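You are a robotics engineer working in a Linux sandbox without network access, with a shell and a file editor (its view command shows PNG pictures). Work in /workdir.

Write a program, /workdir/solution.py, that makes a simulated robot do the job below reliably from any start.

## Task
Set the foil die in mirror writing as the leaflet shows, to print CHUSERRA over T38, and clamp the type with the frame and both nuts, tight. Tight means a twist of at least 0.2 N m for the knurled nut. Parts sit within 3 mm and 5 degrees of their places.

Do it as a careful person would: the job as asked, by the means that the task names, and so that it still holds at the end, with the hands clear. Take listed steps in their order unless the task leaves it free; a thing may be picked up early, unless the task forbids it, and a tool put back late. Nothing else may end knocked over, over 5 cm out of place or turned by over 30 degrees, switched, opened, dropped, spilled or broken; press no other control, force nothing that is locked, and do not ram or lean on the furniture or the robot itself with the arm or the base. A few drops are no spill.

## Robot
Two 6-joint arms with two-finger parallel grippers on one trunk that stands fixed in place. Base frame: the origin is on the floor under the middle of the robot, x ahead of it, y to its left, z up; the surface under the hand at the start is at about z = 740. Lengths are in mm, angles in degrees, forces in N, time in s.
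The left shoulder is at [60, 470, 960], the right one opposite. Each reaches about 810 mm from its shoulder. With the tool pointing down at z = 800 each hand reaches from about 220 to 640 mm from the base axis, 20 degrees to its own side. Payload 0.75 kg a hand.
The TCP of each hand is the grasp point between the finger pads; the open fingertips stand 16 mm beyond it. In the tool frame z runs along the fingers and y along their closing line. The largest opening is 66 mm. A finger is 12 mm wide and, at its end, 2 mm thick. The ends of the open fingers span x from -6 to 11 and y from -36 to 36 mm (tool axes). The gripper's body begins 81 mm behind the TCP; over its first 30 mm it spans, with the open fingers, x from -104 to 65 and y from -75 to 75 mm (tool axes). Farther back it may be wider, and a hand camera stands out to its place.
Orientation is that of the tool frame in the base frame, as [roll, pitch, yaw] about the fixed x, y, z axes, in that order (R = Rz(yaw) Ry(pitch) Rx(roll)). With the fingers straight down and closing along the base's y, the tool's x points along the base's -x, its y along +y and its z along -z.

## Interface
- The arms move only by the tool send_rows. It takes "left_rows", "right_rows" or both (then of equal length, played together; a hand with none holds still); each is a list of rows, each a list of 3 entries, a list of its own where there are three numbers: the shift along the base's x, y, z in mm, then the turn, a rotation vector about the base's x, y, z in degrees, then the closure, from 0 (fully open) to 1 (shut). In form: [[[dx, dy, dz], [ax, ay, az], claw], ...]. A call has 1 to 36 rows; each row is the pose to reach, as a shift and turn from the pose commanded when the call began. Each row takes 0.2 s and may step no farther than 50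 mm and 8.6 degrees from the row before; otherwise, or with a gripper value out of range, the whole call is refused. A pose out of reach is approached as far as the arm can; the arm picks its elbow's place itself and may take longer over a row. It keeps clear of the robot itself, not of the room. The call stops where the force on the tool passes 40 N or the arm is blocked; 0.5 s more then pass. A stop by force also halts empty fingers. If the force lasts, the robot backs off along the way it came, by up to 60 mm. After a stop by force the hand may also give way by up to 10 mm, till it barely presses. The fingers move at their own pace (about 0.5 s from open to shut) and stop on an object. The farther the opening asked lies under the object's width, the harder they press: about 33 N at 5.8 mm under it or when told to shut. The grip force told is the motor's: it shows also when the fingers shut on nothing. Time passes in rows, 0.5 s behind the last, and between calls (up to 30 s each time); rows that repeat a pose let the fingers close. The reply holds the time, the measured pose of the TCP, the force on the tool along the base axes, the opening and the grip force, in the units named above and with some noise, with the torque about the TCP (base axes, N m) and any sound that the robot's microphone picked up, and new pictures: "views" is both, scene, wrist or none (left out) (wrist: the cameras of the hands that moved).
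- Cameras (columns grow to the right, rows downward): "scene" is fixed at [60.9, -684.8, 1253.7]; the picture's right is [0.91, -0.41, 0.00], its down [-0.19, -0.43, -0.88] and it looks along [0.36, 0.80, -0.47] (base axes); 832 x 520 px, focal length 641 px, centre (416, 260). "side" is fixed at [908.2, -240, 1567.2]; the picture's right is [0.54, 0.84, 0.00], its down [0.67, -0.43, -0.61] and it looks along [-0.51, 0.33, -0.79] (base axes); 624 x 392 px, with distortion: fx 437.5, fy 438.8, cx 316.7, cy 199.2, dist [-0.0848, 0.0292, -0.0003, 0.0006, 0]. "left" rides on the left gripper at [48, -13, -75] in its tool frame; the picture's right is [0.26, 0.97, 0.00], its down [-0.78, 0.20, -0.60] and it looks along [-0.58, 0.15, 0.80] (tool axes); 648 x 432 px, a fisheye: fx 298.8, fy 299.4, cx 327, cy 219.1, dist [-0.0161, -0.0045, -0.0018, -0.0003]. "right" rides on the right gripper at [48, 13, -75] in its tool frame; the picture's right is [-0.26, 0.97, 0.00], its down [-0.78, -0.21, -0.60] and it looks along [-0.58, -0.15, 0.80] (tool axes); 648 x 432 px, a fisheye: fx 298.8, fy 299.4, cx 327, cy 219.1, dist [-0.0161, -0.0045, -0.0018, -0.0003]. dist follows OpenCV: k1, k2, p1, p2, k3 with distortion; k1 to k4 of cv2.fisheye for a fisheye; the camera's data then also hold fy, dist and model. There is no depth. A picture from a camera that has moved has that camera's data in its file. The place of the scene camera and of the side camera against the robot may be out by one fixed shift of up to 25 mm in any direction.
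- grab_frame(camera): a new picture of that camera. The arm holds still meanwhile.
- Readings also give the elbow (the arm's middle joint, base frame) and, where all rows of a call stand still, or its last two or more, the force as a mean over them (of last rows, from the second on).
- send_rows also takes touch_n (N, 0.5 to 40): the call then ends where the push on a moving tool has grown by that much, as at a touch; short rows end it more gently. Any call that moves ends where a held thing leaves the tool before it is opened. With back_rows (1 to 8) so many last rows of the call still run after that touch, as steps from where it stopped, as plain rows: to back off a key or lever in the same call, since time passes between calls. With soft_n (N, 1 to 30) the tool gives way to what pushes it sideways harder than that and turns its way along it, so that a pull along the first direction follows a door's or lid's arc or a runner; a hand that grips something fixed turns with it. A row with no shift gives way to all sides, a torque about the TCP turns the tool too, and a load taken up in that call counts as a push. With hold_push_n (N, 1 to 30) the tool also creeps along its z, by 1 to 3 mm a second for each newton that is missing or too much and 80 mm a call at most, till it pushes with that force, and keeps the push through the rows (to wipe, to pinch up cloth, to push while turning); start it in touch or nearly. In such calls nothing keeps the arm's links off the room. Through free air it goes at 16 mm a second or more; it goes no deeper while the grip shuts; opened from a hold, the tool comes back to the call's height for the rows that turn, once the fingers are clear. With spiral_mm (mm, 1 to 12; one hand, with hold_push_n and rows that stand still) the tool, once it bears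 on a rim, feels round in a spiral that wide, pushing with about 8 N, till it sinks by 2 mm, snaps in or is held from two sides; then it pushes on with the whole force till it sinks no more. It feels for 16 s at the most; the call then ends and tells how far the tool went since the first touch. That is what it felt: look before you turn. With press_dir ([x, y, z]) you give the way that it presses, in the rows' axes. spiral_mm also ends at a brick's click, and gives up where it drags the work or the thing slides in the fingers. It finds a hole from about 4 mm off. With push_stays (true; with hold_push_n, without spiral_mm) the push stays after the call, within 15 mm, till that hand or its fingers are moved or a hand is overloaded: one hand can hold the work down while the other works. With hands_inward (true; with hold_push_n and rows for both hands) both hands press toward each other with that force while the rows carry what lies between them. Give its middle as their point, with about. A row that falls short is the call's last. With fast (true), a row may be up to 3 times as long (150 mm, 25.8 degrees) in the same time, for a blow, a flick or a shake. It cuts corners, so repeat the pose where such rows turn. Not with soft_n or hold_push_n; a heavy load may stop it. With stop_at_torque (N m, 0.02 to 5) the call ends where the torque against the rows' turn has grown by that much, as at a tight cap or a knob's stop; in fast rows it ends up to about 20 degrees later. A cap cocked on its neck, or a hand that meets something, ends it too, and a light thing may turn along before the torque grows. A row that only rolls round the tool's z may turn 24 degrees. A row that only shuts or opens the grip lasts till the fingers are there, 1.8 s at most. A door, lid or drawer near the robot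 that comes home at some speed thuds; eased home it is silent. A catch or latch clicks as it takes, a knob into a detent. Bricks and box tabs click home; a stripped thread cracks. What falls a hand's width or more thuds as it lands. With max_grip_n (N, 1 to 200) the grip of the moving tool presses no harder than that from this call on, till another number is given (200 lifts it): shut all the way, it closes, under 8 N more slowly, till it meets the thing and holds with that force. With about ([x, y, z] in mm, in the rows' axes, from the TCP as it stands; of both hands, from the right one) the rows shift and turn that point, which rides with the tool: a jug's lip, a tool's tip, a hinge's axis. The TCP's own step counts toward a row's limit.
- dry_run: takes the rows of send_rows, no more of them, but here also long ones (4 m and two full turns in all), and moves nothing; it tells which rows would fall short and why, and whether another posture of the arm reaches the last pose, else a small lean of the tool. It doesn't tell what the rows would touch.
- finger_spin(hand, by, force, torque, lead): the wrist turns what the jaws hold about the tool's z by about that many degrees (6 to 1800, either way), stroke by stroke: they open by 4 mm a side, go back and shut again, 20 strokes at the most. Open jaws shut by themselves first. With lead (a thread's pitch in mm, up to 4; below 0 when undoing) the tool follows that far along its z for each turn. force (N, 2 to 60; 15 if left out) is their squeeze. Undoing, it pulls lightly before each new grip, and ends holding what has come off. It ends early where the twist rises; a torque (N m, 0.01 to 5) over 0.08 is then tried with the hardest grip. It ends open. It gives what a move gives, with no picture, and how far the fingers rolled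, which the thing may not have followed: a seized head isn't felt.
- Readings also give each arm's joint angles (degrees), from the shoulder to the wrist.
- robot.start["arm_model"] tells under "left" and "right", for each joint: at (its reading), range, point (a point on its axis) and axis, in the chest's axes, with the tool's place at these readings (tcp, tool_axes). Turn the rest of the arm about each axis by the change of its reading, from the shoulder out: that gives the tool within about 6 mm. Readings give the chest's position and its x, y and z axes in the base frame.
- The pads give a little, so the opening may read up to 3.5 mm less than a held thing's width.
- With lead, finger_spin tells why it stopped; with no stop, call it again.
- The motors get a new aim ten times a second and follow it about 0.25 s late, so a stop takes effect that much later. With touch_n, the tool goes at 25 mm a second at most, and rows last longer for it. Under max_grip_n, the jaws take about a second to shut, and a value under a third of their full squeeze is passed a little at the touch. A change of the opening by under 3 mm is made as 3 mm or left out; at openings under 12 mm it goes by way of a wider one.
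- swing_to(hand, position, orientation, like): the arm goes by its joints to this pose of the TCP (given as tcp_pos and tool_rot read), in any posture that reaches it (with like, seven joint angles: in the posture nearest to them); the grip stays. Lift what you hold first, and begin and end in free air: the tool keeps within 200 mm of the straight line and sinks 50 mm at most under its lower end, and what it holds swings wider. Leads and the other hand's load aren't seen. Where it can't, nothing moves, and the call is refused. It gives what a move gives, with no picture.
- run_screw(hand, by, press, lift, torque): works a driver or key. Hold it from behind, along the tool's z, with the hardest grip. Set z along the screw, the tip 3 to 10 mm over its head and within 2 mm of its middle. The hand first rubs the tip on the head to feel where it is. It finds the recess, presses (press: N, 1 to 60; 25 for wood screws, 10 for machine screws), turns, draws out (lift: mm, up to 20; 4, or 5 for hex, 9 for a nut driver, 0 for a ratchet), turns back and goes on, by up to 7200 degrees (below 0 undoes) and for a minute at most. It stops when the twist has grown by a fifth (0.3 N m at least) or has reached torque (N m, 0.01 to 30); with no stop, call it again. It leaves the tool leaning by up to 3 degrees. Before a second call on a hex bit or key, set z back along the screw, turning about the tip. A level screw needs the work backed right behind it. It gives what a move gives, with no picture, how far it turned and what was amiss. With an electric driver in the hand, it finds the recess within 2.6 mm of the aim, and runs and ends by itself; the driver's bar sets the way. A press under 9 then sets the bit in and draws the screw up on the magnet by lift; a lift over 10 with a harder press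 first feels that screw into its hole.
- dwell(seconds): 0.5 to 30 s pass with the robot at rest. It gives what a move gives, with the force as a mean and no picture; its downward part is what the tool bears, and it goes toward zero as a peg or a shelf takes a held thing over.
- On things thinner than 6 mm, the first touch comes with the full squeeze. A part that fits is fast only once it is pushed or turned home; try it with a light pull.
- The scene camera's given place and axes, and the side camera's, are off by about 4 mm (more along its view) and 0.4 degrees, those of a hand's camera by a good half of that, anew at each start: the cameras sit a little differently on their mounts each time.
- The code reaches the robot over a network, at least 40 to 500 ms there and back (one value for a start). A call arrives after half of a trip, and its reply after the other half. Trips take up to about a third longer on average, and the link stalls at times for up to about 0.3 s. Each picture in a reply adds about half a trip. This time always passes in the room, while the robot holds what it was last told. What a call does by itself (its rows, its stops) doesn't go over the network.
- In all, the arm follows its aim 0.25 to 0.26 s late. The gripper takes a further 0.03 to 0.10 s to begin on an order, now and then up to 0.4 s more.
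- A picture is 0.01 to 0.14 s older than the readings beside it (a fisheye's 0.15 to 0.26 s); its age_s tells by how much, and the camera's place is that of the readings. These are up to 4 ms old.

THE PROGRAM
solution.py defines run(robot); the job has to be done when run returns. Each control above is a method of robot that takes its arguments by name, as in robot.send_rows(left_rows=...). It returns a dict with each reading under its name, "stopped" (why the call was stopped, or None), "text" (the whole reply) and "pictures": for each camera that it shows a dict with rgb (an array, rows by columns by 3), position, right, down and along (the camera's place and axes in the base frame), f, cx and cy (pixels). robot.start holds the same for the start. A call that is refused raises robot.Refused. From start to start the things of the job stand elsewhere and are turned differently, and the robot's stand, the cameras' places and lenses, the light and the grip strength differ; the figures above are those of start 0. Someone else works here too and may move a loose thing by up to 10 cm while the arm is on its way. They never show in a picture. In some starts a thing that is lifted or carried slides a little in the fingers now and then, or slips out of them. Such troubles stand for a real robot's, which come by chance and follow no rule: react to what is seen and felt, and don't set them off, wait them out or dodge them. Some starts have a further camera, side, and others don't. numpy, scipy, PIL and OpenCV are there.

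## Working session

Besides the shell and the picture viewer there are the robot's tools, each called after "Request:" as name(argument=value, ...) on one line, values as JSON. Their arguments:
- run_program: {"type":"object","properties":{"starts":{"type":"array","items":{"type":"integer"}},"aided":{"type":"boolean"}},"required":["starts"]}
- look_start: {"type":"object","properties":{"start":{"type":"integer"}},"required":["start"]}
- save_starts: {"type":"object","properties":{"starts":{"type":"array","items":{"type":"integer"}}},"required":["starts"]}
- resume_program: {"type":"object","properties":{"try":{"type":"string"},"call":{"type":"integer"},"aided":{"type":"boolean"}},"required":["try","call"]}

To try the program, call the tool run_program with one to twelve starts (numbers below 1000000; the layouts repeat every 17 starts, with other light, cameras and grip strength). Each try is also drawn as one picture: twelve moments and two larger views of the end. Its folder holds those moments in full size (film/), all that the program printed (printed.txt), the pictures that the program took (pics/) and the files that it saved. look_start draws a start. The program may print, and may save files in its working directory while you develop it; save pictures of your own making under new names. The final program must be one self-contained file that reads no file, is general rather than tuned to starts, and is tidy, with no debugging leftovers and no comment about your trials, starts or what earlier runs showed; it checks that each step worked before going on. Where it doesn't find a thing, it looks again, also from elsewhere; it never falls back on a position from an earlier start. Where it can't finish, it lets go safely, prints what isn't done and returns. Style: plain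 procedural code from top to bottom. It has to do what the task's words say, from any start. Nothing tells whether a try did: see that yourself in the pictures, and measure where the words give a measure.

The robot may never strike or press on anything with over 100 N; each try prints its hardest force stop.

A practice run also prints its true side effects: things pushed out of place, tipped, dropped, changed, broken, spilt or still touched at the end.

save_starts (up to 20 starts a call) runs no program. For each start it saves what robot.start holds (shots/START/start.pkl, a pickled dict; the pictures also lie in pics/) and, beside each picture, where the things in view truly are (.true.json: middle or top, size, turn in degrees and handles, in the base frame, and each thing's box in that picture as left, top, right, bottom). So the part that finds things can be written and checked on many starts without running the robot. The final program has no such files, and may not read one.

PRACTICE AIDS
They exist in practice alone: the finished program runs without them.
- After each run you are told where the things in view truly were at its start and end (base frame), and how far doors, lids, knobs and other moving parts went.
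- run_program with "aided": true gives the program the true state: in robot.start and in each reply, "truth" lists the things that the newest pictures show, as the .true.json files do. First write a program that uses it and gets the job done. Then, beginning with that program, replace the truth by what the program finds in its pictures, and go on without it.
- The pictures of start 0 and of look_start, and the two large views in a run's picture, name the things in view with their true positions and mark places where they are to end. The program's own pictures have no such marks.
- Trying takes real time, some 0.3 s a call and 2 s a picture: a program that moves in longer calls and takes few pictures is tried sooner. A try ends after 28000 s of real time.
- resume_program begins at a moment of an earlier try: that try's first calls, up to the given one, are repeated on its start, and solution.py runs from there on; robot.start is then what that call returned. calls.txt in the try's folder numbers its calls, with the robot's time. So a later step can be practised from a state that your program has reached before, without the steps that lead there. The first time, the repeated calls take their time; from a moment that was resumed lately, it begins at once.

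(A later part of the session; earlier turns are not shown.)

```bash
cd /workdir && cat p/00_head.py p/10_geometry.py p/20_arm.py p/30_motion.py p/40_camera.py
```

```text
"""Sets CHUSERRA over T38 in the type holder, then clamps the type with the frame and both nuts.

Lengths are in mm and angles in degrees. A pose is a 4 x 4 matrix in the base frame; most helpers also take stacks of them.
"""
from contextlib import suppress
from itertools import chain

import cv2
import numpy as np
from scipy.optimize import least_squares
from scipy.spatial.transform import Rotation

TABLE = 740.0
MAT = TABLE + 8


class Record:
    """Holds named values."""

    def __init__(self, **values):
        vars(self).update(values)


class Mishap(Exception):
    """Raised when a step did not work and has to be tried anew."""


class Unfinished(Exception):
    """Raised when the job cannot be taken any further."""


S = Record()  # what the robot knows during one run


# ---------------------------------------------------------------- geometry

X, Y, Z = 0, 1, 2


def turn(axis, angle):
    angle = np.radians(angle)
    pose = np.tile(np.eye(4), np.shape(angle) + (1, 1))
    a, b = (axis + 1) % 3, (axis + 2) % 3
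    pose[..., a, a] = pose[..., b, b] = np.cos(angle)
    pose[..., b, a] = np.sin(angle)
    pose[..., a, b] = -np.sin(angle)
    return pose


def shift(x, y, z):
    place = np.stack(np.broadcast_arrays(x, y, z), -1)
    pose = np.tile(np.eye(4), place.shape[:-1] + (1, 1))
    pose[..., :3, 3] = place
    return pose


def placed(pose, place):
    """The same orientation at another place."""
    pose = pose + 0 * shift(*np.moveaxis(place, -1, 0))
    pose[..., :3, 3] = place
    return pose


def nudged(pose, step):
    """Turns a pose about its origin by the rotation vector step[:3] and shifts it by step[3:]."""
    moved = pose.copy()
    moved[:3, :3] = cv2.Rodrigues(np.radians(step[:3]))[0] @ pose[:3, :3]
    moved[:3, 3] += step[3:]
    return moved


def difference(pose, origin):
    """The step that nudges origin to pose."""
    spin = Rotation.from_matrix(pose[..., :3, :3] @ np.swapaxes(origin[..., :3, :3], -1, -2))
    return np.concatenate([spin.as_rotvec(degrees=True), pose[..., :3, 3] - origin[..., :3, 3]], -1)


def apply(pose, points):
    return points @ np.swapaxes(pose[..., :3, :3], -1, -2) + pose[..., None, :3, 3]


def norm(vectors):
    return np.linalg.norm(vectors, axis=-1)


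def unit(vectors):
    return vectors / np.maximum(norm(vectors), 1e-9)[..., None]


def heading(pose):
    return np.degrees(np.arctan2(pose[..., 1, 0], pose[..., 0, 0]))


def lean(pose):
    return np.degrees(np.arccos(np.clip(pose[..., 2, 2], -1, 1)))


def grid(*axes):
    """All combinations of the given values, as one flat array for each axis."""
    return [values.ravel() for values in np.meshgrid(*axes, indexing="ij")]


def best_of(entries, default=None):
    """The entry whose first item is the highest."""
    return max(entries, key=lambda entry: entry[0], default=default)


inverse = np.linalg.inv
DOWN = turn(Y, 180)


# ---------------------------------------------------------------- arm kinematics

UPPER_ARM = np.array([59.55, 0, 300])
FOREARM = 300.0
HAND = 199.75


def forward(arm, q):
    q = np.moveaxis(q, -1, 0)
    return (shift(*arm.shoulder) @ turn(Z, -arm.side * q[0]) @ turn(Y, q[1]) @ shift(*UPPER_ARM)
            @ turn(Y, q[2] - 90) @ shift(FOREARM, 0, 0) @ turn(X, -arm.side * q[3]) @ turn(Y, q[4])
            @ turn(X, -arm.side * q[5]) @ shift(HAND, 0, 0) @ turn(Y, 90))


def wrist(arm, tool):
    """The wrist centre as seen from the shoulder."""
    return tool[..., :3, 3] - HAND * tool[..., :3, 2] - arm.shoulder


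def backward(arm, tool):
    centre, upper = wrist(arm, tool), norm(UPPER_ARM)
    span = np.minimum(norm(centre), upper + FOREARM - 1e-6)
    bend = np.arctan2(UPPER_ARM[0], UPPER_ARM[2])
    waist = np.degrees(np.arctan2(centre[..., 1], centre[..., 0]))
    shoulder = np.degrees(np.arctan2(norm(centre[..., :2]), centre[..., 2]) - bend
                          - np.arccos(np.clip((upper**2 + span**2 - FOREARM**2) / (2 * upper * span), -1, 1)))
    elbow = 180 + np.degrees(bend - np.arccos((upper**2 + FOREARM**2 - span**2) / (2 * upper * FOREARM)))
    rest = turn(Y, 90 - shoulder - elbow) @ turn(Z, -waist) @ tool @ turn(Y, -90)
    roll = np.degrees(np.arctan2(rest[..., 1, 0], -rest[..., 2, 0]))
    pitch = np.degrees(np.arccos(np.clip(rest[..., 0, 0], -1, 1)))
    spin = np.degrees(np.arctan2(rest[..., 0, 1], rest[..., 0, 2]))
    return np.stack([-arm.side * waist, shoulder, elbow, -arm.side * roll, pitch, -arm.side * spin], -1)


def leverage(q):
    """How far out the wrist is, from -1 (folded) to 1 (stretched); the joints sag in step with it."""
    out = (UPPER_ARM[0] * np.cos(np.radians(q[..., 1])) + UPPER_ARM[2] * np.sin(np.radians(q[..., 1]))
           + FOREARM * np.sin(np.radians(q[..., 1] + q[..., 2])))
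    return out / 150 - 3


def true_pose(arm, q):
    """Where the tool really is at these readings: the joints and the shoulder's place are off by the arm's errors."""
    return shift(*arm.error[6:]) @ forward(arm, q + arm.error[:6])


def joints_for(arm, tool):
    """The joint readings at which the tool truly has this pose."""
    return backward(arm, shift(*-arm.error[6:]) @ tool) - arm.error[:6]


def read_joints(arm):
    pose = shift(*S.reply[arm.name + "_tcp_pos"])
    pose[:3, :3] = Rotation.from_euler("xyz", S.reply[arm.name + "_tool_rot"], degrees=True).as_matrix()
    return backward(arm, pose)


def tool_pose(arm):
    return true_pose(arm, read_joints(arm))


def opening(arm):
    return S.reply[arm.name + "_grip_width"]


# ---------------------------------------------------------------- motion

WIDEST = 66.0
REACH = 578.0  # from the shoulder to the wrist
UP = np.array([0, 0, 1.0])
GENTLE, FIRM = 10, 200  # limits of the grip in N; a part that slips out of a gentle grip is not flung away


def lag(arm, q):
    """How far the soft joints rest from their aim when they arrive in their present directions."""
    out = leverage(q)
    sag = np.array([0, 1.19 + 0.54 * out, 0.44 + 0.1 * out, 0, -0.07, 0])
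    friction = np.array([0.15, 1.08 + 0.24 * out, 0.43, 0.17, 0.26, 0.15])
    return sag + arm.bias.mean(0) + arm.direction * ((arm.bias[1] - arm.bias[0]) / 2 - friction)


def restart(arm):
    """Takes the arm's present pose as the one that it was sent to."""
    arm.aim = arm.farthest = read_joints(arm)
    arm.goal = tool_pose(arm)


def lose_track():
    """A stop sets the motors of both arms to new aims, which are known only roughly."""
    for arm in S.arms:
        restart(arm)
        arm.astray = True


def play(arm, aims, **options):
    """Sends joint aims as rows, in as many calls as the limits ask for."""
    rows, haste = [arm.aim], 3 if options.get("fast") else 1
    for aim in aims:
        step = difference(forward(arm, aim), forward(arm, rows[-1]))
        parts = int(max(norm(step[:3]) / 7.8, norm(step[3:]) / 44, np.abs(aim - rows[-1]).max() / 12) / haste) + 1
        rows += list(np.linspace(rows[-1], aim, parts + 1)[1:])
    rows = np.array(rows[1:])
    while len(rows):
        steps = difference(forward(arm, rows[:36]), forward(arm, arm.aim))
        count = int(np.cumprod(norm(steps[:, :3]) < 165).sum())
        message = [[step[3:].tolist(), step[:3].tolist(), arm.closure] for step in steps[:count]]
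        S.reply = S.robot.send_rows(**{arm.name + "_rows": message}, **(options if count == len(rows) else {}))
        arm.aim, rows = rows[count - 1], rows[count:]
        if S.reply["stopped"] or "out of reach" in S.reply["text"]:
            lose_track()
            raise Mishap(S.reply["stopped"] or "a pose is out of reach")


def follow(arm, path, **options):
    """Leads the joints along a path, aiming ahead of them by their lag."""
    aims = []
    for q in path:
        arm.direction = np.where(np.abs(q - arm.farthest) > 0.15, np.sign(q - arm.farthest), arm.direction)
        arm.farthest = np.where((q - arm.farthest) * arm.direction > 0, q, arm.farthest)
        aims.append(q - lag(arm, q))
    arm.goal = true_pose(arm, path[-1])
    play(arm, aims + aims[-1:], **options)


def relax(arm):
    """Takes the strain out of the joints, so that the hand stays where it is when it is set free."""
    arm.direction, arm.farthest = np.zeros(6), read_joints(arm)
    follow(arm, [arm.farthest])


def eased(share):
    share = np.clip(share, 0, 1)
    return share**2 * (3 - 2 * share)


def line(arm, start, end, pace):
    """Joint path of a straight move between two tool poses, at pace mm a row and slow at both ends."""
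    step = difference(end, start)
    count = int(max(norm(step[3:]) / pace, norm(step[:3]) / min(pace, 5))) + 3
    return joints_for(arm, np.array([nudged(start, step * share) for share in eased(np.arange(1, count + 1) / count)]))


def move(arm, *poses, pace=4, **options):
    """Goes straight from one tool pose to the next."""
    follow(arm, np.concatenate([line(arm, start, end, pace) for start, end in zip((arm.goal,) + poses, poses)]), **options)


def sweep(arm, start, end):
    """Joint path between two tool poses that turns the wrist the way its joints allow and keeps the height between theirs."""
    first, last = joints_for(arm, start), joints_for(arm, end)
    count = int(max(norm(end[:3, 3] - start[:3, 3]) / 28, np.abs(last - first).max() / 6)) + 2
    share = np.arange(1, count + 1)[:, None] / count
    share = (share + eased(share)) / 2
    poses = true_pose(arm, first + (last - first) * share)
    poses[:, 2, 3] = start[2, 3] + (end[2, 3] - start[2, 3]) * share[:, 0]
    return joints_for(arm, within_reach(arm, poses, REACH + 10))


def within_reach(arm, poses, reach):
    """Tool poses drawn towards the shoulder, where they lie too far from it."""
    x, y, z = np.moveaxis(wrist(arm, poses) - arm.error[6:], -1, 0)
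    share = np.minimum(np.sqrt(reach**2 - z**2) / np.hypot(x, y) - 1, 0)
    return shift(x * share, y * share, 0) @ poses


def land(arm, pose, tolerance, way=-UP, loop=0.7, **options):
    """Brings the tool to rest at a pose. The joints stick when they start from rest, so each try comes in anew along
    the given way, with a loop of some degrees for the joints that would hardly turn, and is corrected by the last miss.
    """
    q = joints_for(arm, pose)
    back = joints_for(arm, shift(*-10 * way) @ pose) - q
    aside = np.where(np.abs(back) > 0.1, np.sign(back), -arm.direction) * np.maximum(loop - np.abs(back), 0)
    share = np.arange(1, 11)[:, None] / 10
    arrival = q + back * (1 - eased((share - 0.2) / 0.8)) + aside * (1 - eased(share * 2))
    for _ in range(6):
        follow(arm, np.r_[line(arm, arm.goal, true_pose(arm, q + back + aside), 8), arrival], **options)
        arm.bias[(arm.direction > 0).astype(int), np.arange(6)] += np.clip(0.6 * (read_joints(arm) - q), -0.4, 0.4)
        if norm(tool_pose(arm)[:3, 3] - pose[:3, 3]) < tolerance:
            break


def anchor(arm, pose):
    """Swings the motors' aim to a pose in free air, so that it is exactly known again."""
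    q = joints_for(arm, pose)
    aim = forward(arm, q)
    angles = Rotation.from_matrix(aim[:3, :3]).as_euler("xyz", degrees=True)
    S.reply = S.robot.swing_to(hand=arm.name, position=aim[:3, 3].tolist(), orientation=angles.tolist(), like=np.insert(q, 2, 0).tolist())
    restart(arm)
    arm.aim, arm.astray = q, False


def set_jaws(arm, width, force=FIRM):
    """Opens or shuts the fingers. Tells the opening that they then have."""
    closure = float(np.clip(1 - width / WIDEST, 0, 1))
    if (closure, force) != (arm.closure, arm.force):
        arm.closure, arm.force = closure, force
        play(arm, [arm.aim] * 2, max_grip_n=force)
    return opening(arm)


# ---------------------------------------------------------------- pictures

# A finger as convex pieces; x and z in the tool frame, y from the middle of the jaws when they are shut.
FINGER = [np.array([(x, y, z) for x, z, *across in piece for y in across]) for piece in (
    [(6, 16.4, 0.2, 2.5), (-3.4, 16.4, 0.2, 2.5), (17, -37, 5.5, 26), (-22, -37, 5.5, 26)],
    [(17, -37, 5.5, 26), (23.6, -44, 6.2, 28), (26, -51, 6.8, 30), (22, -58, 7.4, 30), (-28, -56, 7, 28), (-22, -37, 5.5, 26)],
    [(17, -58, 7.5, 31), (17, -80, 9, 31), (-21, -58, 7.5, 31), (-21, -80, 9, 31)])]


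def on_both_fingers(points, width):
    return [(points + [0, width / 2, 0]) * [1, side, 1] for side in (1, -1)]


def bent(angle, lens):
    square = angle * angle
    return 1 + square * (lens[0] + square * (lens[1] + square * (lens[2] + square * lens[3])))


def pixels(view, local):
    """Where points given in the camera's own axes show in its fisheye picture."""
    radius = np.hypot(local[..., 0], local[..., 1]) + 1e-9
    angle = np.arctan2(radius, local[..., 2])
    return local[..., :2] * (angle * bent(angle, view.lens) / radius)[..., None] * view.focal + view.centre


def project(view, points):
    return pixels(view, (points - view.pose[:3, 3]) @ view.pose[:3, :3])


def rays(view, spots):
    flat = (spots - view.centre) / view.focal
    angle = norm(flat)
    for _ in range(5):
        angle = norm(flat) / bent(angle, view.lens)
    return np.concatenate([unit(flat) * np.sin(angle)[..., None], np.cos(angle)[..., None]], -1) @ view.pose[:3, :3].T


def at_height(view, spots, height):
    ray = rays(view, spots)
    return view.pose[:3, 3] + ray * ((height - view.pose[2, 3]) / np.minimum(ray[..., 2], -0.05))[..., None]


def sample(image, spots):
    """The picture's values at any array of pixel positions; zero outside it."""
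    flat = spots.reshape(-1, 2).astype(np.float32)
    padded = np.resize(flat, (len(flat) // 1024 + 1, 1024, 2))
    values = cv2.remap(np.asarray(image, np.float32), padded, None, cv2.INTER_LINEAR)
    return values.reshape((-1,) + image.shape[2:])[:len(flat)].reshape(spots.shape[:-1] + image.shape[2:])


def light(view):
    """The picture in linear light."""
    return cv2.LUT(view.rgb, np.linspace(0, 1, 256, dtype=np.float32) ** 2.2)


def outline(view, points):
    """The outline of a convex body in the picture."""
    sight = points - view.pose[:3, 3]
    axis = unit(unit(sight).mean(0))
    across = np.linalg.svd(axis[None])[2][1:]
    corners = points[cv2.convexHull((sight @ across.T / (sight @ axis)[:, None]).astype(np.float32), returnPoints=False).ravel()]
    return project(view, np.linspace(corners, np.roll(corners, -1, 0), 8, endpoint=False, axis=1).reshape(-1, 3))


def painted(view, bodies, grow=0):
    """Mask of the pixels that convex bodies cover."""
    mask = np.zeros(view.rgb.shape[:2], np.uint8)
    for body in bodies:
        cv2.fillPoly(mask, [np.round(outline(view, body) * 8).astype(np.int32)], 1, shift=3)
    return cv2.dilate(mask, cv2.getStructuringElement(cv2.MORPH_ELLIPSE, (2 * grow + 1,) * 2)) > 0


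def clear_of_fingers(view, margin):
    tool = view.pose @ inverse(view.arm.mount)
    fingers = [apply(tool, side) for piece in FINGER for side in on_both_fingers(piece, view.opening)]
    rows, columns = np.indices(view.rgb.shape[:2])
    inside = np.hypot(columns - view.centre[0], rows - view.centre[1]) < 1.05 * view.focal[0]
    return inside & ~painted(view, fingers, margin)


def given_pose(picture):
    pose = shift(*picture["position"])
    pose[:3, :3] = Rotation.from_matrix(np.array([picture["right"], picture["down"], picture["along"]]).T).as_matrix()
    return pose


def new_view(arm, margin=3):
    """The hand camera's picture in the last reply, with its colours sorted out."""
    picture = S.reply["pictures"][arm.name]
    q = read_joints(arm)
    view = Record(arm=arm, q=q, opening=opening(arm), pose=true_pose(arm, q) @ arm.mount, rgb=picture["rgb"],
                  focal=np.array([picture["f"], picture["fy"]]), centre=np.array([picture["cx"], picture["cy"]]),
                  lens=picture["dist"])
    view.clear = clear_of_fingers(view, margin)
    smooth = cv2.GaussianBlur(view.rgb.astype(np.float32), (0, 0), 0.8)
    red, green, blue = np.moveaxis(np.log(smooth + 6), -1, 0)
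    blue, yellow, bright = blue - red, green - (blue + red) / 2, smooth.mean(-1)
    lit = view.clear & (bright > 40)
    counts, levels = np.histogram(blue[lit], np.arange(-0.1, 0.9, 0.02))
    counts = np.convolve(counts, np.ones(3), "same")
    mat = lit & (blue > levels[np.flatnonzero(counts >= counts.max() / 4)[-1]] - 0.08)
    if mat.sum() > 4000 and np.median(blue[mat]) > arm.mat_colour[0] - 0.12:
        arm.mat_colour = np.median(blue[mat]), np.median(yellow[mat])
    blue, yellow = blue - arm.mat_colour[0], yellow - arm.mat_colour[1]
    view.blue, view.bright = np.float16(blue), np.uint8(bright)
    view.brass = np.float16(np.clip((yellow - 0.085 - np.clip(bright - 200, 0, 30) / 700) / 0.04, -1, 1))
    view.steel = np.float16(np.clip(np.minimum(-blue - 0.12, 0.43 + blue - 2 * yellow) / 0.05, -1, 1) * lit)
    return view
```

```bash
cd /workdir && cat p/45_shapes.py p/50_edges.py
```

```text
# ---------------------------------------------------------------- shapes of the things

MAT_SIZE = np.array([236.0, 640.0])
WIDTHS = dict(zip("CHUSERAT386BO", (14.3, 15.7, 14.7, 12.1, 13.3, 14.5, 15.4, 14, 12, 13, 13, 14, 15)))
TYPE_HEIGHT, FACE_HEIGHT, FOOT_HEIGHT = 28.0, 26.5, 8.0
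HOLDER_TOP, POCKET_FLOOR, STUD_TOP, STUD_X, ROW_Y = 20.0, 13.0, 40.0, 75.0, 18.0
FRAME_SEAT = POCKET_FLOOR + FOOT_HEIGHT

# The faces of the type from above, one digit of brightness for each square mm.
FACES = {"CHUSERA": """
.............. 1111111..111111. ..111...111111. ....1111...1 111111111111. 1......111111. 1..111333111133
.3567777631... 1577776226777751 167773.26788761 .267777752.. 1578777777763 ...13677777773 .....27872...11
178644579962.. .36997311379963. .27831..279972. .4986456883. .68655579974. ..15996559983. .....49995....1
184....169971. ..4996....6994.. ..67.....6996.. .494...1697. .661...6996.. ..2896..28971. ....1699871...1
173.....28994. ..4996....6994.. ..67.....6996.. .371...16981 .44....6996.. ..4995..28971. ....2898573...1
.2.......6997. ..4996....6994.. ..671....6996.. ..1..1368983 .1121..6995.. ..4995..28971. ....4997275...1
.........59981 ..499611116994.. ..671....6996.. ..136789997. ..164.16995.. ..2896..28971. ....6995.571..1
.........49983 ..499877778994.. ..671....6996.. .2689999973. ..178778995.. ..16984248971. ...28992.283..1
.........59983 ..599755558994.. ..671....6996.. 1699998752.. ..177568995.. ...1699889971. ...499821275..1
.........59981 ..4996....6994.. ..671....6996.. 49997531.... ..163..6995.. ....599538971. ...6998888971.1
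141......6997. ..4996....6994.. ..571....6995.. 49962....141 12.2...6995.. ...3897118971. ..28995334583.1
471.....28994. ..4996....6994.. ..482...17994.. 4994.....383 461....6995.. ..17994.28971. ..49971...175.1
483....169961. ..4996....6994.. ..2861.159982.. 1895....1584 482....6995.. ..49971.28971. .17995.....571.
388644579861.. .269972..379952. ...488779984... .48864457884 486554579973. .38983.148973. .489961...15851
.356677652.... 1678876226787751 ....3677752.... ..2577776641 3788878888871 37775..3777761 1677773...46763
.............. 1111111..111111. ......111...... ............ 111111111111. .111.......11. ..............1""", "T386BO": """
.1111111111111 .....1111... ............. ............. .............. .......11......
16877777777763 ..146777763. ..136777641.. .146777531... ...35677777751 ...146676642...
18755799755683 .1689855696. .16897479861. .2886579862.. ..48986689963. ..268865689741.
173..5996..273 .49994..286. .38983.38984. .286..169961. .17995.17994.. .279841.138983.
172..4996..161 .59982...54. .59982.28995. .163...38994. .28983.17994.. .59961....59961
.2...4996...2. .49993...... .49982.28994. .......18996. .17993.17994.. .7994.....39983
.....5996..... .16997321... .27995259972. ...3454489981 ..4896237994.. 18983.....28994
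.....5996..... ..3799874... ..379888973.. .168988899981 ..2699889994.. 38983.....28994
.....5996..... .26897552... .16896359862. .599952279983 .27986448993.. 38983.....28994
.....5996..... 179972...... .59971.17995. 189971..79981 .6996..17983.. 38983.....28994
.....5996..... 38995.....1. 17996...79971 18997..179971 17994..17993.. 17994.....39983
.....5996..... 38995....361 17996...69971 18997..28995. 17994...7993.. .5995.....59961
.....5996..... 179972...583 .69971.17996. .69981.49982. .6995..17994.. .38983...27983.
...13699731... .37997445881 .27996469972. .3899548984.. .379854589952. ..489743479841.
...37788873... ..246777765. ..256777652.. ..25787762... ..257777777751 ...367777753...
....111111.... .....1111... .....111..... ....1111..... .....111111111 .....13331....."""}
GLYPHS = {glyph: cv2.resize(np.float32([list(row) for row in rows.replace(".", "0").split()[index::len(glyphs)]]), None,
                            fx=4, fy=4, interpolation=cv2.INTER_CUBIC)[2:-2, 2:-2]
          for glyphs, rows in FACES.items() for index, glyph in enumerate(glyphs)}


def ring(corners):
    corners = np.array(corners, float)
    return np.stack([corners, np.roll(corners, -1, 0)], 1)


def rectangle(x, y0, y1, z):
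    return ring([(-x, y0, z), (x, y0, z), (x, y1, z), (-x, y1, z)])


def circle(x, z, radius, count=16):
    angle = np.arange(count) * 2 * np.pi / count
    return ring(np.c_[x + radius * np.cos(angle), radius * np.sin(angle), np.full(count, z)])


def prism(lower, upper):
    return np.concatenate([lower, upper, np.stack([lower[:, 0], upper[:, 0]], 1)])


def block(x, y0, y1, z0, z1):
    return prism(rectangle(x, y0, y1, z0), rectangle(x, y0, y1, z1))


def new_shape(edges, boxes, spacing):
    """A shape has points along its edges, to be looked for in pictures, and boxes (x0, y0, z0, x1, y1, z1) that hide things."""
    edges = np.concatenate(edges)
    span = edges[:, 1] - edges[:, 0]
    counts = np.maximum(norm(span) // spacing, 1).astype(int)
    which = np.repeat(np.arange(len(edges)), counts)
    share = np.concatenate([np.arange(1, count + 1) / (count + 1) for count in counts])
    return Record(points=edges[which, 0] + span[which] * share[:, None], along=unit(span)[which], which=which,
                  boxes=np.sort(np.reshape(boxes, (-1, 2, 3)).astype(float), 1))


def type_shape(glyph):
    """The edges of a type's body and, where it is known, of its glyph, which outshine those round the face."""
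    x = WIDTHS.get(glyph, 14) / 2
    profile = [(12, 0), (12, FOOT_HEIGHT), (8, FOOT_HEIGHT), (8, FACE_HEIGHT)]
    profile += [(-y, z) for y, z in profile[::-1]]
    edges = [prism(*(ring([(side, y, z) for y, z in profile]) for side in (-x, x)))]
    if glyph:
        edges = [edges[0][edges[0][..., 2].min(1) < FACE_HEIGHT]]
        fine = cv2.resize(GLYPHS[glyph], None, fx=4, fy=4, interpolation=cv2.INTER_CUBIC)
        for contour in cv2.findContours(np.uint8(fine > 4.5), cv2.RETR_LIST, cv2.CHAIN_APPROX_NONE)[0]:
            corners = (contour[::20, 0] - np.array(fine.shape[::-1]) / 2 + 0.5) * [1, -1] / 16
            edges.append(ring(np.c_[corners, np.full(len(corners), TYPE_HEIGHT - 0.3)]))
    return new_shape(edges, [(-x, -12, 0, x, 12, FOOT_HEIGHT), (-x, -8, 0, x, 8, FACE_HEIGHT)], 1.6)


def plate_boxes(x, y, long_x, short_x, near, far, z0, z1):
    """The boxes that make up a plate with a long and a short opening."""
    return ([(-x, y0, z0, x, y1, z1) for y0, y1 in ((far, y), (-near, near), (-y, -far))]
            + [(side * end, 0, z0, side * x, row * y, z1) for side in (1, -1) for end, row in ((long_x, 1), (short_x, -1))])


MAT_SHAPE = new_shape([block(118, -320, 320, TABLE - MAT, 0)], [(-118, -320, TABLE - MAT, 118, 320, 0)], 8)
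HOLDER_SHAPE = new_shape(
    [block(92.3, -40, 40, 0, HOLDER_TOP), block(59, 5.4, 30.6, POCKET_FLOOR, HOLDER_TOP),
     block(20.5, -30.6, -5.4, POCKET_FLOOR, HOLDER_TOP)],
    plate_boxes(92.3, 40, 59, 20.5, 5.4, 30.6, 0, HOLDER_TOP) + [(-92.3, -40, 0, 92.3, 40, POCKET_FLOOR)]
    + [(x - 4, -4, 0, x + 4, 4, STUD_TOP) for x in (-STUD_X, STUD_X)], 3)
FRAME_SHAPE = new_shape(
    [block(90, -30, 30, 0, 8), block(59.7, 9.2, 26.8, 0, 8), block(21.3, -26.8, -9.2, 0, 8),
     circle(STUD_X, 8, 4.6), circle(-STUD_X, 8, 4.6)], plate_boxes(90, 30, 59.7, 21.3, 9.2, 26.8, 0, 8), 3)
NUT_SHAPE = new_shape([circle(0, 10, 13, 32), circle(0, 0, 13, 32), circle(0, 10, 4)],
                      [(-x, -y, 0, x, y, 10) for x, y in ((12.4, 3.4), (11.1, 6.4), (9.1, 9.1), (6.4, 11.1), (3.4, 12.4))], 3)
TYPE_SHAPES = {glyph: type_shape(glyph) for glyph in [*WIDTHS, None]}


def type_skin():
    """Patches of a type's surface: their middles, and their normals as long as their areas."""
    patches = []
    for low, high in np.array([[(-7, -12, 0), (7, 12, FOOT_HEIGHT)], [(-7, -8, FOOT_HEIGHT), (7, 8, TYPE_HEIGHT - 0.5)]]):
        for axis in np.eye(3):
            cells = np.maximum(np.round((high - low) * (1 - axis) / 4), 1)
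            middles = np.stack(grid(*[(np.arange(count) + 0.5) / count for count in cells]), 1)
            area = np.prod(((high - low) / cells)[axis == 0])
            patches += [np.r_[low + (high - low) * (middle + axis * side / 2), axis * side * area]
                        for middle in middles for side in (-1, 1)]
    patches = np.array(patches)
    return patches[(np.abs(patches[:, 2] - FOOT_HEIGHT) > 0.1) | (np.abs(patches[:, 1]) > 8)]


def nut_skin():
    patches = []
    for x, y, _ in circle(0, 0, 1)[:, 0]:
        patches += [(13 * x, 13 * y, z, 17 * x, 17 * y, 0) for z in (1.7, 5, 8.3)]
        patches += [(radius * x, radius * y, 10, 0, 0, 1.2 * radius) for radius in (5.5, 8.5, 11.5)]
    return np.array(patches)


def in_rows(points, width):
    """Which points of the holder or the frame lie in one of the two rows, taken to be so wide."""
    x, y = points[..., 0], points[..., 1]
    return (np.abs(np.abs(y) - ROW_Y) < width / 2) & (np.abs(x) < np.where(y > 0, 61, 23))


def frame_skin():
    x, y, side = grid(np.linspace(-86, 86, 15), [-28.4, -22, -14, -6, 0, 6, 14, 22, 28.4], [-1, 1])
    faces = np.c_[x, y, 4 + 4 * side, np.outer(side, [0, 0, 77])]
    x, z, side = grid(np.linspace(-86, 86, 15), [2, 6], [-1, 1])
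    return np.r_[faces[~in_rows(faces, 18)], np.c_[x, 30 * side, z, np.outer(side, [0, 48, 0])]]


SKINS = {"type": type_skin(), "nut": nut_skin(), "frame": frame_skin()}


# ---------------------------------------------------------------- fitting shapes to the edges in pictures

def hidden(eye, points, thing):
    back = inverse(thing.pose)
    eye, points = apply(back, eye[None]), apply(back, points)
    reach = norm(points - eye)[:, None]
    ray = (points - eye)[:, None] / reach[..., None] + 1e-9
    first, second = (thing.shape.boxes[:, 0] + 0.03 - eye) / ray, (thing.shape.boxes[:, 1] - 0.03 - eye) / ray
    enter, leave = np.minimum(first, second).max(2), np.maximum(first, second).min(2)
    return ((enter < leave) & (leave > 0) & (enter < reach - 0.02)).any(1)


def edge_offsets(view, spots, normals, reach):
    """How far along each normal the picture has an edge, and how clear it is."""
    steps = np.arange(-reach - 1, reach + 1.1, 0.5)
    beside = normals[:, ::-1] * [1.5, -1.5]
    profile = sample(light(view), np.array([spots - beside, spots, spots + beside])[:, :, None] + normals[:, None] * steps[:, None]).mean(0)
    slope = norm(profile[:, 2:] - profile[:, :-2])
    before, middle, after, steps = slope[:, :-2], slope[:, 1:-1], slope[:, 2:], steps[2:-2]
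    contrast = (middle >= before) * (middle > after) * middle / (norm(profile[:, 2:-2]) + 0.01) ** 0.55
    best = (np.minimum(contrast, 0.1 + contrast / 10) * np.exp(-(steps / reach) ** 2)).argmax(1)
    pick = np.arange(len(best)), best
    offset = steps[best] + (before - after)[pick] / np.minimum(before - 2 * middle + after, -1e-9)[pick] / 4
    return offset, np.clip(contrast[pick] / 0.05 - 0.35, 0, 1)


def visible_edges(view, thing, others):
    """The visible edge points of a thing, their edges' numbers and normals in the picture, and the pixels per mm across these."""
    eye, points = view.pose[:3, 3], apply(thing.pose, thing.shape.points)
    seen = np.flatnonzero((sample(view.clear, project(view, points)) > 0.99) & (norm(points - eye) < 420))
    for other in [thing] + others:
        seen = seen[~hidden(eye, points[seen], other)]
    points, along = points[seen], thing.shape.along[seen] @ thing.pose[:3, :3].T
    slopes = np.stack([project(view, points + axis * 0.1) - project(view, points) for axis in np.eye(3)], 1) * 10
    normals = unit(np.einsum("ni,nij->nj", along, slopes))[:, ::-1] * [-1, 1]
    return points, thing.shape.which[seen], normals, np.einsum("nij,nj->ni", slopes, normals)


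def edge_misses(view, thing, others, reach):
    """Visible edge points of a thing, with the pixels by which they miss the picture's edges, their slopes and their weights."""
    points, which, normals, slopes = visible_edges(view, thing, others)
    spots = project(view, points)
    offsets, weights = edge_offsets(view, spots, normals, reach)
    if reach < 3:
        apart = spots[:, None] - spots
        crowded = ((np.abs(np.sum(apart * normals[:, None], 2)) < 2.5) & (norm(apart) < 5.5)
                   & (np.abs(normals @ normals.T) > 0.93) & (np.abs(which[:, None] - which) > 1))
        points, offsets, slopes, weights = (values[~crowded.any(1)] for values in (points, offsets, slopes, weights))
    return points, offsets, slopes, weights


def scan(view, things, others, motions):
    """Of many motions, the one that lays the things' edges on the clearest edges in the picture."""
    found = [visible_edges(view, thing, others + things) for thing in things]
    points, _, normals, _ = (np.concatenate(column) for column in zip(*found))
    every = len(points) // 400 + 1
    points, normals, scores = points[::every], 1.5 * normals[::every], []
    shade = cv2.GaussianBlur(np.sqrt(light(view)), (0, 0), 0.7)
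    for some in np.array_split(motions, len(motions) // 500 + 1):
        spots = project(view, apply(some, points))
        contrast = norm(sample(shade, spots + normals) - sample(shade, spots - normals)) * sample(view.clear, spots)
        scores.append(np.sqrt(np.minimum(contrast, 0.25)).sum(1))
    return motions[np.concatenate(scores).argmax()]


def fit(views, things, spread, reaches=(6, 4, 2.5, 2, 2), others=(), axes=np.eye(4), pivot=None):
    """The rigid motion that lays the things' edges on the pictures' edges, and the share of edge points that then agree.

    spread gives the likely turn about and shift along the given axes; the turn is about the pivot.
    """
    pivot = things[0].pose[:3, 3] if pivot is None else pivot
    frame = np.kron(np.eye(2), axes[:3, :3])
    prior = frame @ np.diag(1 / np.square(spread, dtype=float)) @ frame.T
    step, motion = np.zeros(6), np.eye(4)
    for reach in reaches:
        moved = [Record(shape=thing.shape, pose=motion @ thing.pose) for thing in things]
        found = [edge_misses(view, thing, [other for other in moved if other is not thing] + list(others), reach)
                 for view in views for thing in moved]
        points, misses, slopes, weights = (np.concatenate(column) for column in zip(*found))
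        slopes = np.c_[np.radians(np.cross(points - pivot - step[3:], slopes)), slopes]
        change = np.zeros(6)
        for _ in range(5):
            trust = weights / (1 + ((misses - slopes @ change) * 4 / reach) ** 2) * 4 / reach**2 * min(60 / (weights.sum() + 1), 1)
            change = np.linalg.solve(slopes.T * trust @ slopes + prior, slopes.T * trust @ misses - prior @ step)
        step += change
        motion = nudged(shift(*pivot), step) @ shift(*-pivot)
    return motion, np.sum(weights * (np.abs(misses - slopes @ change) < 1)) / max(len(weights), 20)
```

```bash
cd /workdir && cat p/55_find.py
```

```text
# ---------------------------------------------------------------- finding the things

LEVEL = [0.01, 0.01, 6, 3, 3, 0.01]
FREE = [5, 5, 6, 3, 3, 2]


def place(thing):
    """The middle of a thing."""
    return thing.pose[:3, 3] + thing.pose[:3, 2] * {"type": 13, "nut": 5}.get(thing.kind, 0)


def near(thing, distance):
    return [other for other in S.things if other is not thing and norm(place(other) - place(thing)) < distance]


def of_kind(*kinds):
    return [thing for thing in S.things if thing.kind in kinds]


def loose(*kinds):
    return [thing for thing in of_kind(*kinds) if not thing.seat]


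def part_in(seat):
    return next((thing for thing in S.things if thing.seat is seat), None)


def riders(thing):
    """What sits in the holder goes with it."""
    return [other for other in S.things if other.seat and thing.kind == "holder"]


def set_pose(thing, pose):
    for rider in riders(thing):
        rider.pose = pose @ inverse(thing.pose) @ rider.pose
    thing.pose = pose


def ground(points, without=()):
    """The height of the table, mat or plate under some points."""
    height = np.full(points.shape[:-1], TABLE)
    for thing in [S.mat] + [plate for plate in of_kind("holder", "frame") if plate not in without]:
        corner, local = thing.shape.points.max(0) - [1.5, 1.5, 0], apply(inverse(thing.pose), points)
        top = np.where(in_rows(local, 29), POCKET_FLOOR, HOLDER_TOP) if thing.kind == "holder" else corner[2]
        height = np.where((np.abs(local[..., :2]) < corner[:2]).all(-1), np.maximum(height, thing.pose[2, 3] + top), height)
    return height


def rested(poses, points):
    """The poses raised or lowered until the lowest of some points is on the ground."""
    points = apply(poses, points)
    return shift(0, 0, (ground(points) - points[..., 2]).max(-1)) @ poses


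def top_view(views, channel, height, step):
    """The mean of a channel over all views, on a level grid round the mat; also the grid and how well it is seen."""
    x, y = np.meshgrid(np.arange(-156, 250, step), np.arange(-460, 460, step))
    points = apply(S.mat.pose, np.dstack([x, y, np.full(x.shape, height - MAT)]))
    total, weights = np.zeros(x.shape), np.full(x.shape, 1e-6)
    for view in views:
        spots, sight = project(view, points), view.pose[:3, 3] - points
        weight = sample(view.clear, spots) * unit(sight)[..., 2] ** 2 * np.minimum(230 / norm(sight), 1) ** 2
        total, weights = total + weight * sample(getattr(view, channel), spots), weights + weight
    return np.float32(total / weights), points, weights


def views_of(views, spot, count, blockers=()):
    """The nearest views that show the surroundings of a spot."""
    corners = spot + np.stack(grid([-11, 11], [-11, 11], [-4, 9]), 1)
    shown = []
    for view in views:
        eye = view.pose[:3, 3]
        free = sample(view.clear, project(view, corners)) > 0.99
        for blocker in blockers:
            free &= ~hidden(eye, corners, blocker)
        if free.sum() >= 6 and norm(eye - spot) < 340:
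            shown.append(view)
    return sorted(shown, key=lambda view: norm(view.pose[:3, 3] - spot))[:count]


def refit(thing, views, spread, reaches=(5, 3, 2, 2), **options):
    """Moves a thing onto its edges in the views. Tells the share of its edge points that agree."""
    parts = [thing] + [rider for rider in riders(thing) if rider.kind == "frame"]
    motion, share = fit(views, parts, spread, reaches, [other for other in near(thing, 150) if other not in parts], **options)
    set_pose(thing, motion @ thing.pose)
    return share


def refit_from(poses, thing, views, spread, reaches=(5, 3, 2, 2), favour=0.0, **options):
    """Refits a thing from each of some poses and keeps the outcome where most edge points agree, with some favour for the first."""
    trials = []
    for pose in poses:
        set_pose(thing, pose)
        share = refit(thing, views, spread, reaches, **options)
        count = len(edge_misses(views[0], thing, [], 2)[0])
        trials.append((count * (share + (0 if trials else favour)), share, thing.pose))
    _, share, pose = best_of(trials)
    set_pose(thing, pose)
    return share


def slid(thing, view, spot, twist):
    """The pose that suits a view best, for a plate that may have slid a little and turned about a spot."""
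    x, y, yaw = grid(*[np.arange(-span, span + 0.1, 1.25) for span in (10, 10, twist)])
    motions = shift(spot[0] + x, spot[1] + y, 0) @ turn(Z, yaw) @ shift(-spot[0], -spot[1], 0)
    return scan(view, [thing] + riders(thing), [view.arm.load] if view.arm.load else [], motions) @ thing.pose


def steel_patches(views, plate):
    """Poses of the holder or the frame, flat on the three steel patches in front of the leaflet that are most like it."""
    length, width, top = plate.shape.points.max(0)
    steel, points, weights = top_view(views, "steel", MAT + top, 3)
    steel *= np.minimum(weights * 3, 1).astype(np.float32) * (ground(points, [plate] + riders(plate)) <= MAT)
    steel[:, -20:] = 0
    x, y = np.meshgrid(*[np.arange(-36, 37) * 3] * 2)
    candidates, poses = [], []
    for yaw in range(0, 180, 4):
        along, across = np.abs(np.moveaxis(np.dstack([x, y]) @ turn(Z, yaw)[:2, :2], -1, 0))
        pattern = np.where((along < length) & (across < width), 1, np.where((along < length + 12) & (across < width + 12), -0.8, 0))
        pattern[(plate.kind == "frame" or bool(riders(plate))) & (along < 60) & (np.abs(across - ROW_Y) < 9)] = 0
        match = cv2.filter2D(steel, -1, np.float32(pattern), borderType=cv2.BORDER_CONSTANT)
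        candidates.append((match.max(), yaw, points.reshape(-1, 3)[match.argmax()]))
    for _, yaw, spot in sorted(candidates, key=lambda candidate: -candidate[0]):
        if all(norm(spot[:2] - pose[:2, 3]) > 25 for pose in poses):
            poses.append(shift(*spot[:2], MAT) @ turn(Z, yaw + heading(S.mat.pose)))
    return poses[:3]


def covered(views, kind, poses):
    """For each pose, the solid area that a thing would cover in the views less any other area, and the share that this makes."""
    points, normals = apply(poses, SKINS[kind][:, :3]), SKINS[kind][:, 3:] @ np.swapaxes(poses[..., :3, :3], -1, -2)
    solid = whole = 0
    for view in views:
        area = np.maximum(np.sum(normals * unit(view.pose[:3, 3] - poses[..., None, :3, 3]), -1), 0)
        solid, whole = solid + np.sum(area * sample(view.solid, project(view, points)), -1), whole + area.sum(-1)
    return solid / len(views), solid / np.maximum(whole, 1)


def bred(poses, rate, shake, count):
    """The best pose after some rounds of keeping the best few and shaking them, ever less, by a turn and a level shift."""
    chance = np.random.default_rng(0)
    for size in (1, 0.7, 0.5, 0.3):
        poses = np.repeat(poses[np.argsort(-rate(poses))[:count]], 20, 0)
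        steps = chance.normal(0, size, (len(poses), 5)) * shake * (np.arange(len(poses)) % 20 > 0)[:, None]
        poses[:, :3, :3] = Rotation.from_rotvec(steps[:, :3], degrees=True).as_matrix() @ poses[:, :3, :3]
        poses[:, :2, 3] += steps[:, 3:]
    return poses[rate(poses).argmax()]


def propped_frames(views, spot):
    """Poses of the frame, fallen on other things near a spot, that cover the most steel on the table besides the holder's."""
    views, chart = views_of(views, spot + 35 * UP, 5), chart_heights(solids_without(S.frame))
    for view in views:
        holder = painted(view, corners(S.holder), 2) & ~painted(view, [box for thing in riders(S.holder) for box in corners(thing)])
        depth = apply(inverse(S.mat.pose), at_height(view, np.dstack(np.indices(holder.shape)[::-1]), TABLE))[..., 0]
        view.solid = np.minimum(view.steel, np.where(holder, 0.1, (-135 < depth) & (depth < 190)))
    lying_on = lambda poses: shift(0, 0, -headroom(chart, poses, SKINS["frame"][:, :3])) @ poses
    rate = lambda poses: covered(views, "frame", lying_on(poses))[0]
    found, chance = [], np.random.default_rng(0)
    for sector in range(0, 360, 30) if views else ():
        x, y, yaw, pitch, roll = chance.uniform(-1, 1, (5, 1500)) * np.c_[[90, 90, 15, 25, 75]]
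        poses = shift(x, y, 0) @ shift(*spot) @ turn(Z, sector + yaw) @ turn(Y, pitch) @ turn(X, roll)
        for shake in ([9, 9, 8, 10, 10], [4, 4, 3, 3, 3]):
            poses = bred(poses, rate, shake, 12)[None]
        found.append((rate(poses)[0], lying_on(poses)[0]))
    return [pose for _, pose in sorted(found, key=lambda entry: -entry[0])[:4]]


def find_plate(views, plate):
    """Moves the holder or the frame to the steel whose edges suit it best. Tells whether any does."""
    spread, found = LEVEL if plate.kind == "holder" else FREE, [(0.5, False, plate.pose)]
    facing = plate.pose[:3, 0] * bool(riders(plate))
    poses = steel_patches(views, plate)
    if plate is S.frame:
        poses += propped_frames(views, place(plate))
        poses += [S.holder.pose @ shift(0, 0, FRAME_SEAT), *propped_frames(views, place(S.holder))] if riders(S.holder) else []
    for pose in poses:
        shown = views_of(views, pose[:3, 3] + 10 * UP, 4)
        for end in (0, 180) if shown else ():
            set_pose(plate, pose @ turn(Z, end))
            starts = [plate.pose, slid(plate, shown[0], pose[:3, 3], 5)]
            refit_from(starts, plate, shown, spread, (10, 7, 5, 3))
            share, points = refit(plate, shown, spread), apply(plate.pose, plate.shape.points)
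            agreeing = share * sum(len(edge_misses(view, plate, near(plate, 150), 2)[0]) for view in shown)
            if plate is S.holder or agreeing > 120 and (points[:, 2] > ground(points) - 5.5).all():
                found.append((share + 0.04 * plate.pose[:3, 0] @ facing, True, plate.pose))
    _, there, pose = best_of(found)
    set_pose(plate, pose)
    return there


def mark_solids(view):
    """Rates each pixel from -1 to 1 as part of a type or nut: it is brass, or it hides the mat. Black and white say little."""
    rows, columns = np.indices(view.brass.shape)[:, 1::3, 1::3]
    floor, low, high = (ground(at_height(view, np.dstack([columns, rows]), height)) for height in (MAT, MAT + 10, MAT + HOLDER_TOP))
    mat = cv2.erode(np.uint8((floor == MAT) & (low <= MAT) & (high <= MAT)), np.ones((3, 3)))
    mat = cv2.resize(mat, view.brass.shape[::-1], interpolation=cv2.INTER_NEAREST) > 0
    unsure = np.where(view.bright < 75, 0, np.where(view.bright > 235, -0.4, -1))
    disc = cv2.getStructuringElement(cv2.MORPH_ELLIPSE, (9, 9))
    off_mat = cv2.morphologyEx(np.float32(np.maximum(view.brass, unsure)), cv2.MORPH_CLOSE, disc)
    view.solid = np.float16(np.where(mat, np.maximum(view.brass, np.clip((-view.blue - 0.26) / 0.1, -1, 1)), off_mat) * view.clear)


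def find_body(views, spot, further_views):
    """The type or nut, standing, lying or leaning on the mat's edge, that suits the brass at a spot best."""
    local = apply(inverse(S.mat.pose), spot[None])[0]
    beyond = np.abs(local[:2]) - MAT_SIZE / 2
    outward = S.mat.pose[:3, beyond.argmax()] * np.sign(local[beyond.argmax()])
    leaning = nudged(np.eye(4), np.r_[np.cross([0, 0, 1], outward) * 28, 0, 0, 0])
    yaws = turn(Z, np.arange(0, 360, 20))
    postures = [("type", yaws[:9], 0), ("type", yaws @ turn(Y, 90), 0), ("type", yaws @ turn(X, 102.5), 0),
                ("type", yaws[:9] @ turn(X, 180), 0), ("nut", yaws[:1], 0), ("nut", yaws[:9] @ turn(X, 90), 0)]
    if abs(beyond.max() - 4) < 22:
        postures += [("type", leaning @ yaws[:9], 1), ("nut", leaning[None], 1)]
    x, y = grid(np.arange(-9, 10, 4.5), np.arange(-9, 10, 4.5))
    found = []
    for kind, turns, tipped in postures:
        shape, middle = (TYPE_SHAPES[None], 13) if kind == "type" else (NUT_SHAPE, 5)
        on_ground = lambda poses: rested(poses @ shift(0, 0, -middle), shape.points[::3])
        rate = lambda poses: covered(views, kind, on_ground(poses))[0] - 1e4 * tipped * (lean(poses) < 18)
        poses = (shift(spot[0] + x, spot[1] + y, spot[2])[:, None] @ turns).reshape(-1, 4, 4)
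        pose = on_ground(bred(poses, rate, [6 * tipped, 6 * tipped, 9, 2, 2], 6)[None])
        (area,), (cover,) = covered(views, kind, pose)
        found.append((area, Record(kind=kind, shape=shape, pose=pose[0], glyph=None, seat=None, examined=False,
                                   tipped=tipped, cover=cover)))
    found = sorted(found, key=lambda entry: -entry[0])
    rivals = []
    for area, body in found:
        if area > 0.8 * found[0][0] and found[0][1].cover > 0.45:
            settle(body, views)
            if body.kind == "type":
                read_face(body, further_views)
            rivals.append((area / 1000 + settle(body, views) + 0.1 * bool(body.glyph) - 0.04 * body.tipped, body))
    return best_of(rivals, (0, None))[1]


def levelled(pose, height):
    return shift(pose[0, 3], pose[1, 3], height) @ turn(Z, heading(pose))


def settle(body, views):
    """Refines the pose of a type or nut that stands or lies still. The mat's edge tips it clearly or not at all."""
    if body.tipped and lean(body.pose) < 15:
        body.tipped, body.pose = False, levelled(body.pose, ground(place(body)[None])[0])
    return refit(body, views[:3], FREE if body.tipped else [0.01, 0.01, 8, 3, 3, 0.2], (4, 3, 2, 2), pivot=place(body))


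def match_face(guess, view, glyphs, reach=12):
    """The glyph that a type near a pose shows best: how well, by how much better than the next, which, and the type's pose."""
    x, y = np.meshgrid(np.arange(0.125 - reach, reach, 0.25), -np.arange(0.125 - reach, reach, 0.25))
    scores = {}
    for yaw in (-8, -6, -4, -2, 0, 2, 4, 6, 8):
        pose = guess @ turn(Z, yaw)
        points = apply(pose, np.dstack([x, y, np.full(x.shape, TYPE_HEIGHT)]))
        face = sample(view.rgb, project(view, points))[..., :2].mean(2)
        for glyph in glyphs:
            for flip in (0, 2):
                template = np.rot90(GLYPHS[glyph], flip).copy()
                _, score, _, (column, row) = cv2.minMaxLoc(cv2.matchTemplate(face, template, cv2.TM_CCOEFF_NORMED))
                if score > scores.get((glyph, flip), [-1])[0]:
                    height, width = GLYPHS[glyph].shape
                    middle = shift((column + width / 2) / 4 - reach, reach - (row + height / 2) / 4, 0)
                    scores[glyph, flip] = score, pose @ middle @ turn(Z, 90 * flip)
    (glyph, _), (score, pose) = max(scores.items(), key=lambda entry: entry[1][0])
    return score, score - max([entry[0] for (other, _), entry in scores.items() if other != glyph], default=0), glyph, pose


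def read_face(body, views):
    """Names a type by its face, if the views show that clearly."""
    top = apply(body.pose, np.array([[0, 0, TYPE_HEIGHT]]))[0]
    clarity = lambda view: unit(view.pose[:3, 3] - top) @ body.pose[:3, 2] / norm(view.pose[:3, 3] - top)
    facing = [view for view in views_of(views, top - [0, 0, 3], 9) if unit(view.pose[:3, 3] - top) @ body.pose[:3, 2] > 0.55]
    readings = [match_face(body.pose, view, WIDTHS) for view in sorted(facing, key=clarity)[-2:]]
    score, lead, glyph, pose = best_of(readings, (0, 0, None, None))
    if score > 0.8 and lead > 0.03:
        body.glyph, body.shape, body.pose = glyph, TYPE_SHAPES[glyph], pose


def brass_spots(views):
    """Places where all views agree that there is brass, the clearest first."""
    spots, fixtures = [], chart_heights(fixed_solids())
    for height in (TABLE + 7, MAT + 7, MAT + 20, MAT + 31):
        brass, points, weights = top_view(views, "solid", height, 2)
        brass = np.minimum(brass, top_view(views, "brass", height, 2)[0] + 0.9)
        brass = cv2.GaussianBlur(brass * (weights > 0.1) - np.float32(weights <= 0.1), (0, 0), 2)
        possible = (np.abs(height - 15 - ground(points)) < 15) & (mapped(fixtures, points) < height)
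        peaks = (brass == cv2.dilate(brass, np.ones((9, 9)))) & (brass > 0.3) & possible
        spots += zip(brass[peaks], points[peaks])
    return [spot for _, spot in sorted(spots, key=lambda entry: -entry[0])]


def explained(spot, views):
    """Whether the brass seen at a spot belongs to things that are known."""
    bodies = of_kind("type", "nut")
    behind = [any(norm(np.cross(place(body) - spot, unit(view.pose[:3, 3] - spot))) < 15 for body in bodies) for view in views]
    return all(behind) or any(norm((place(body) - spot)[:2]) < 17 for body in bodies)


def find_bodies(views, wanted=lambda spot: True):
    """Adds the types and nuts that the views show and that are not yet known, and gives them."""
    count = len(S.things)
    for view in views:
        mark_solids(view)
    for spot in filter(wanted, brass_spots(views)):
        shown = views_of(views, spot, 4, of_kind("holder") if ground(spot[None])[0] <= MAT else ())
        body = None if not shown or explained(spot, shown) else find_body(shown, spot, views)
        if body and not [other for other in near(body, 13) if other.kind in ("type", "nut")]:
            S.things.append(body)
    return S.things[count:]
```

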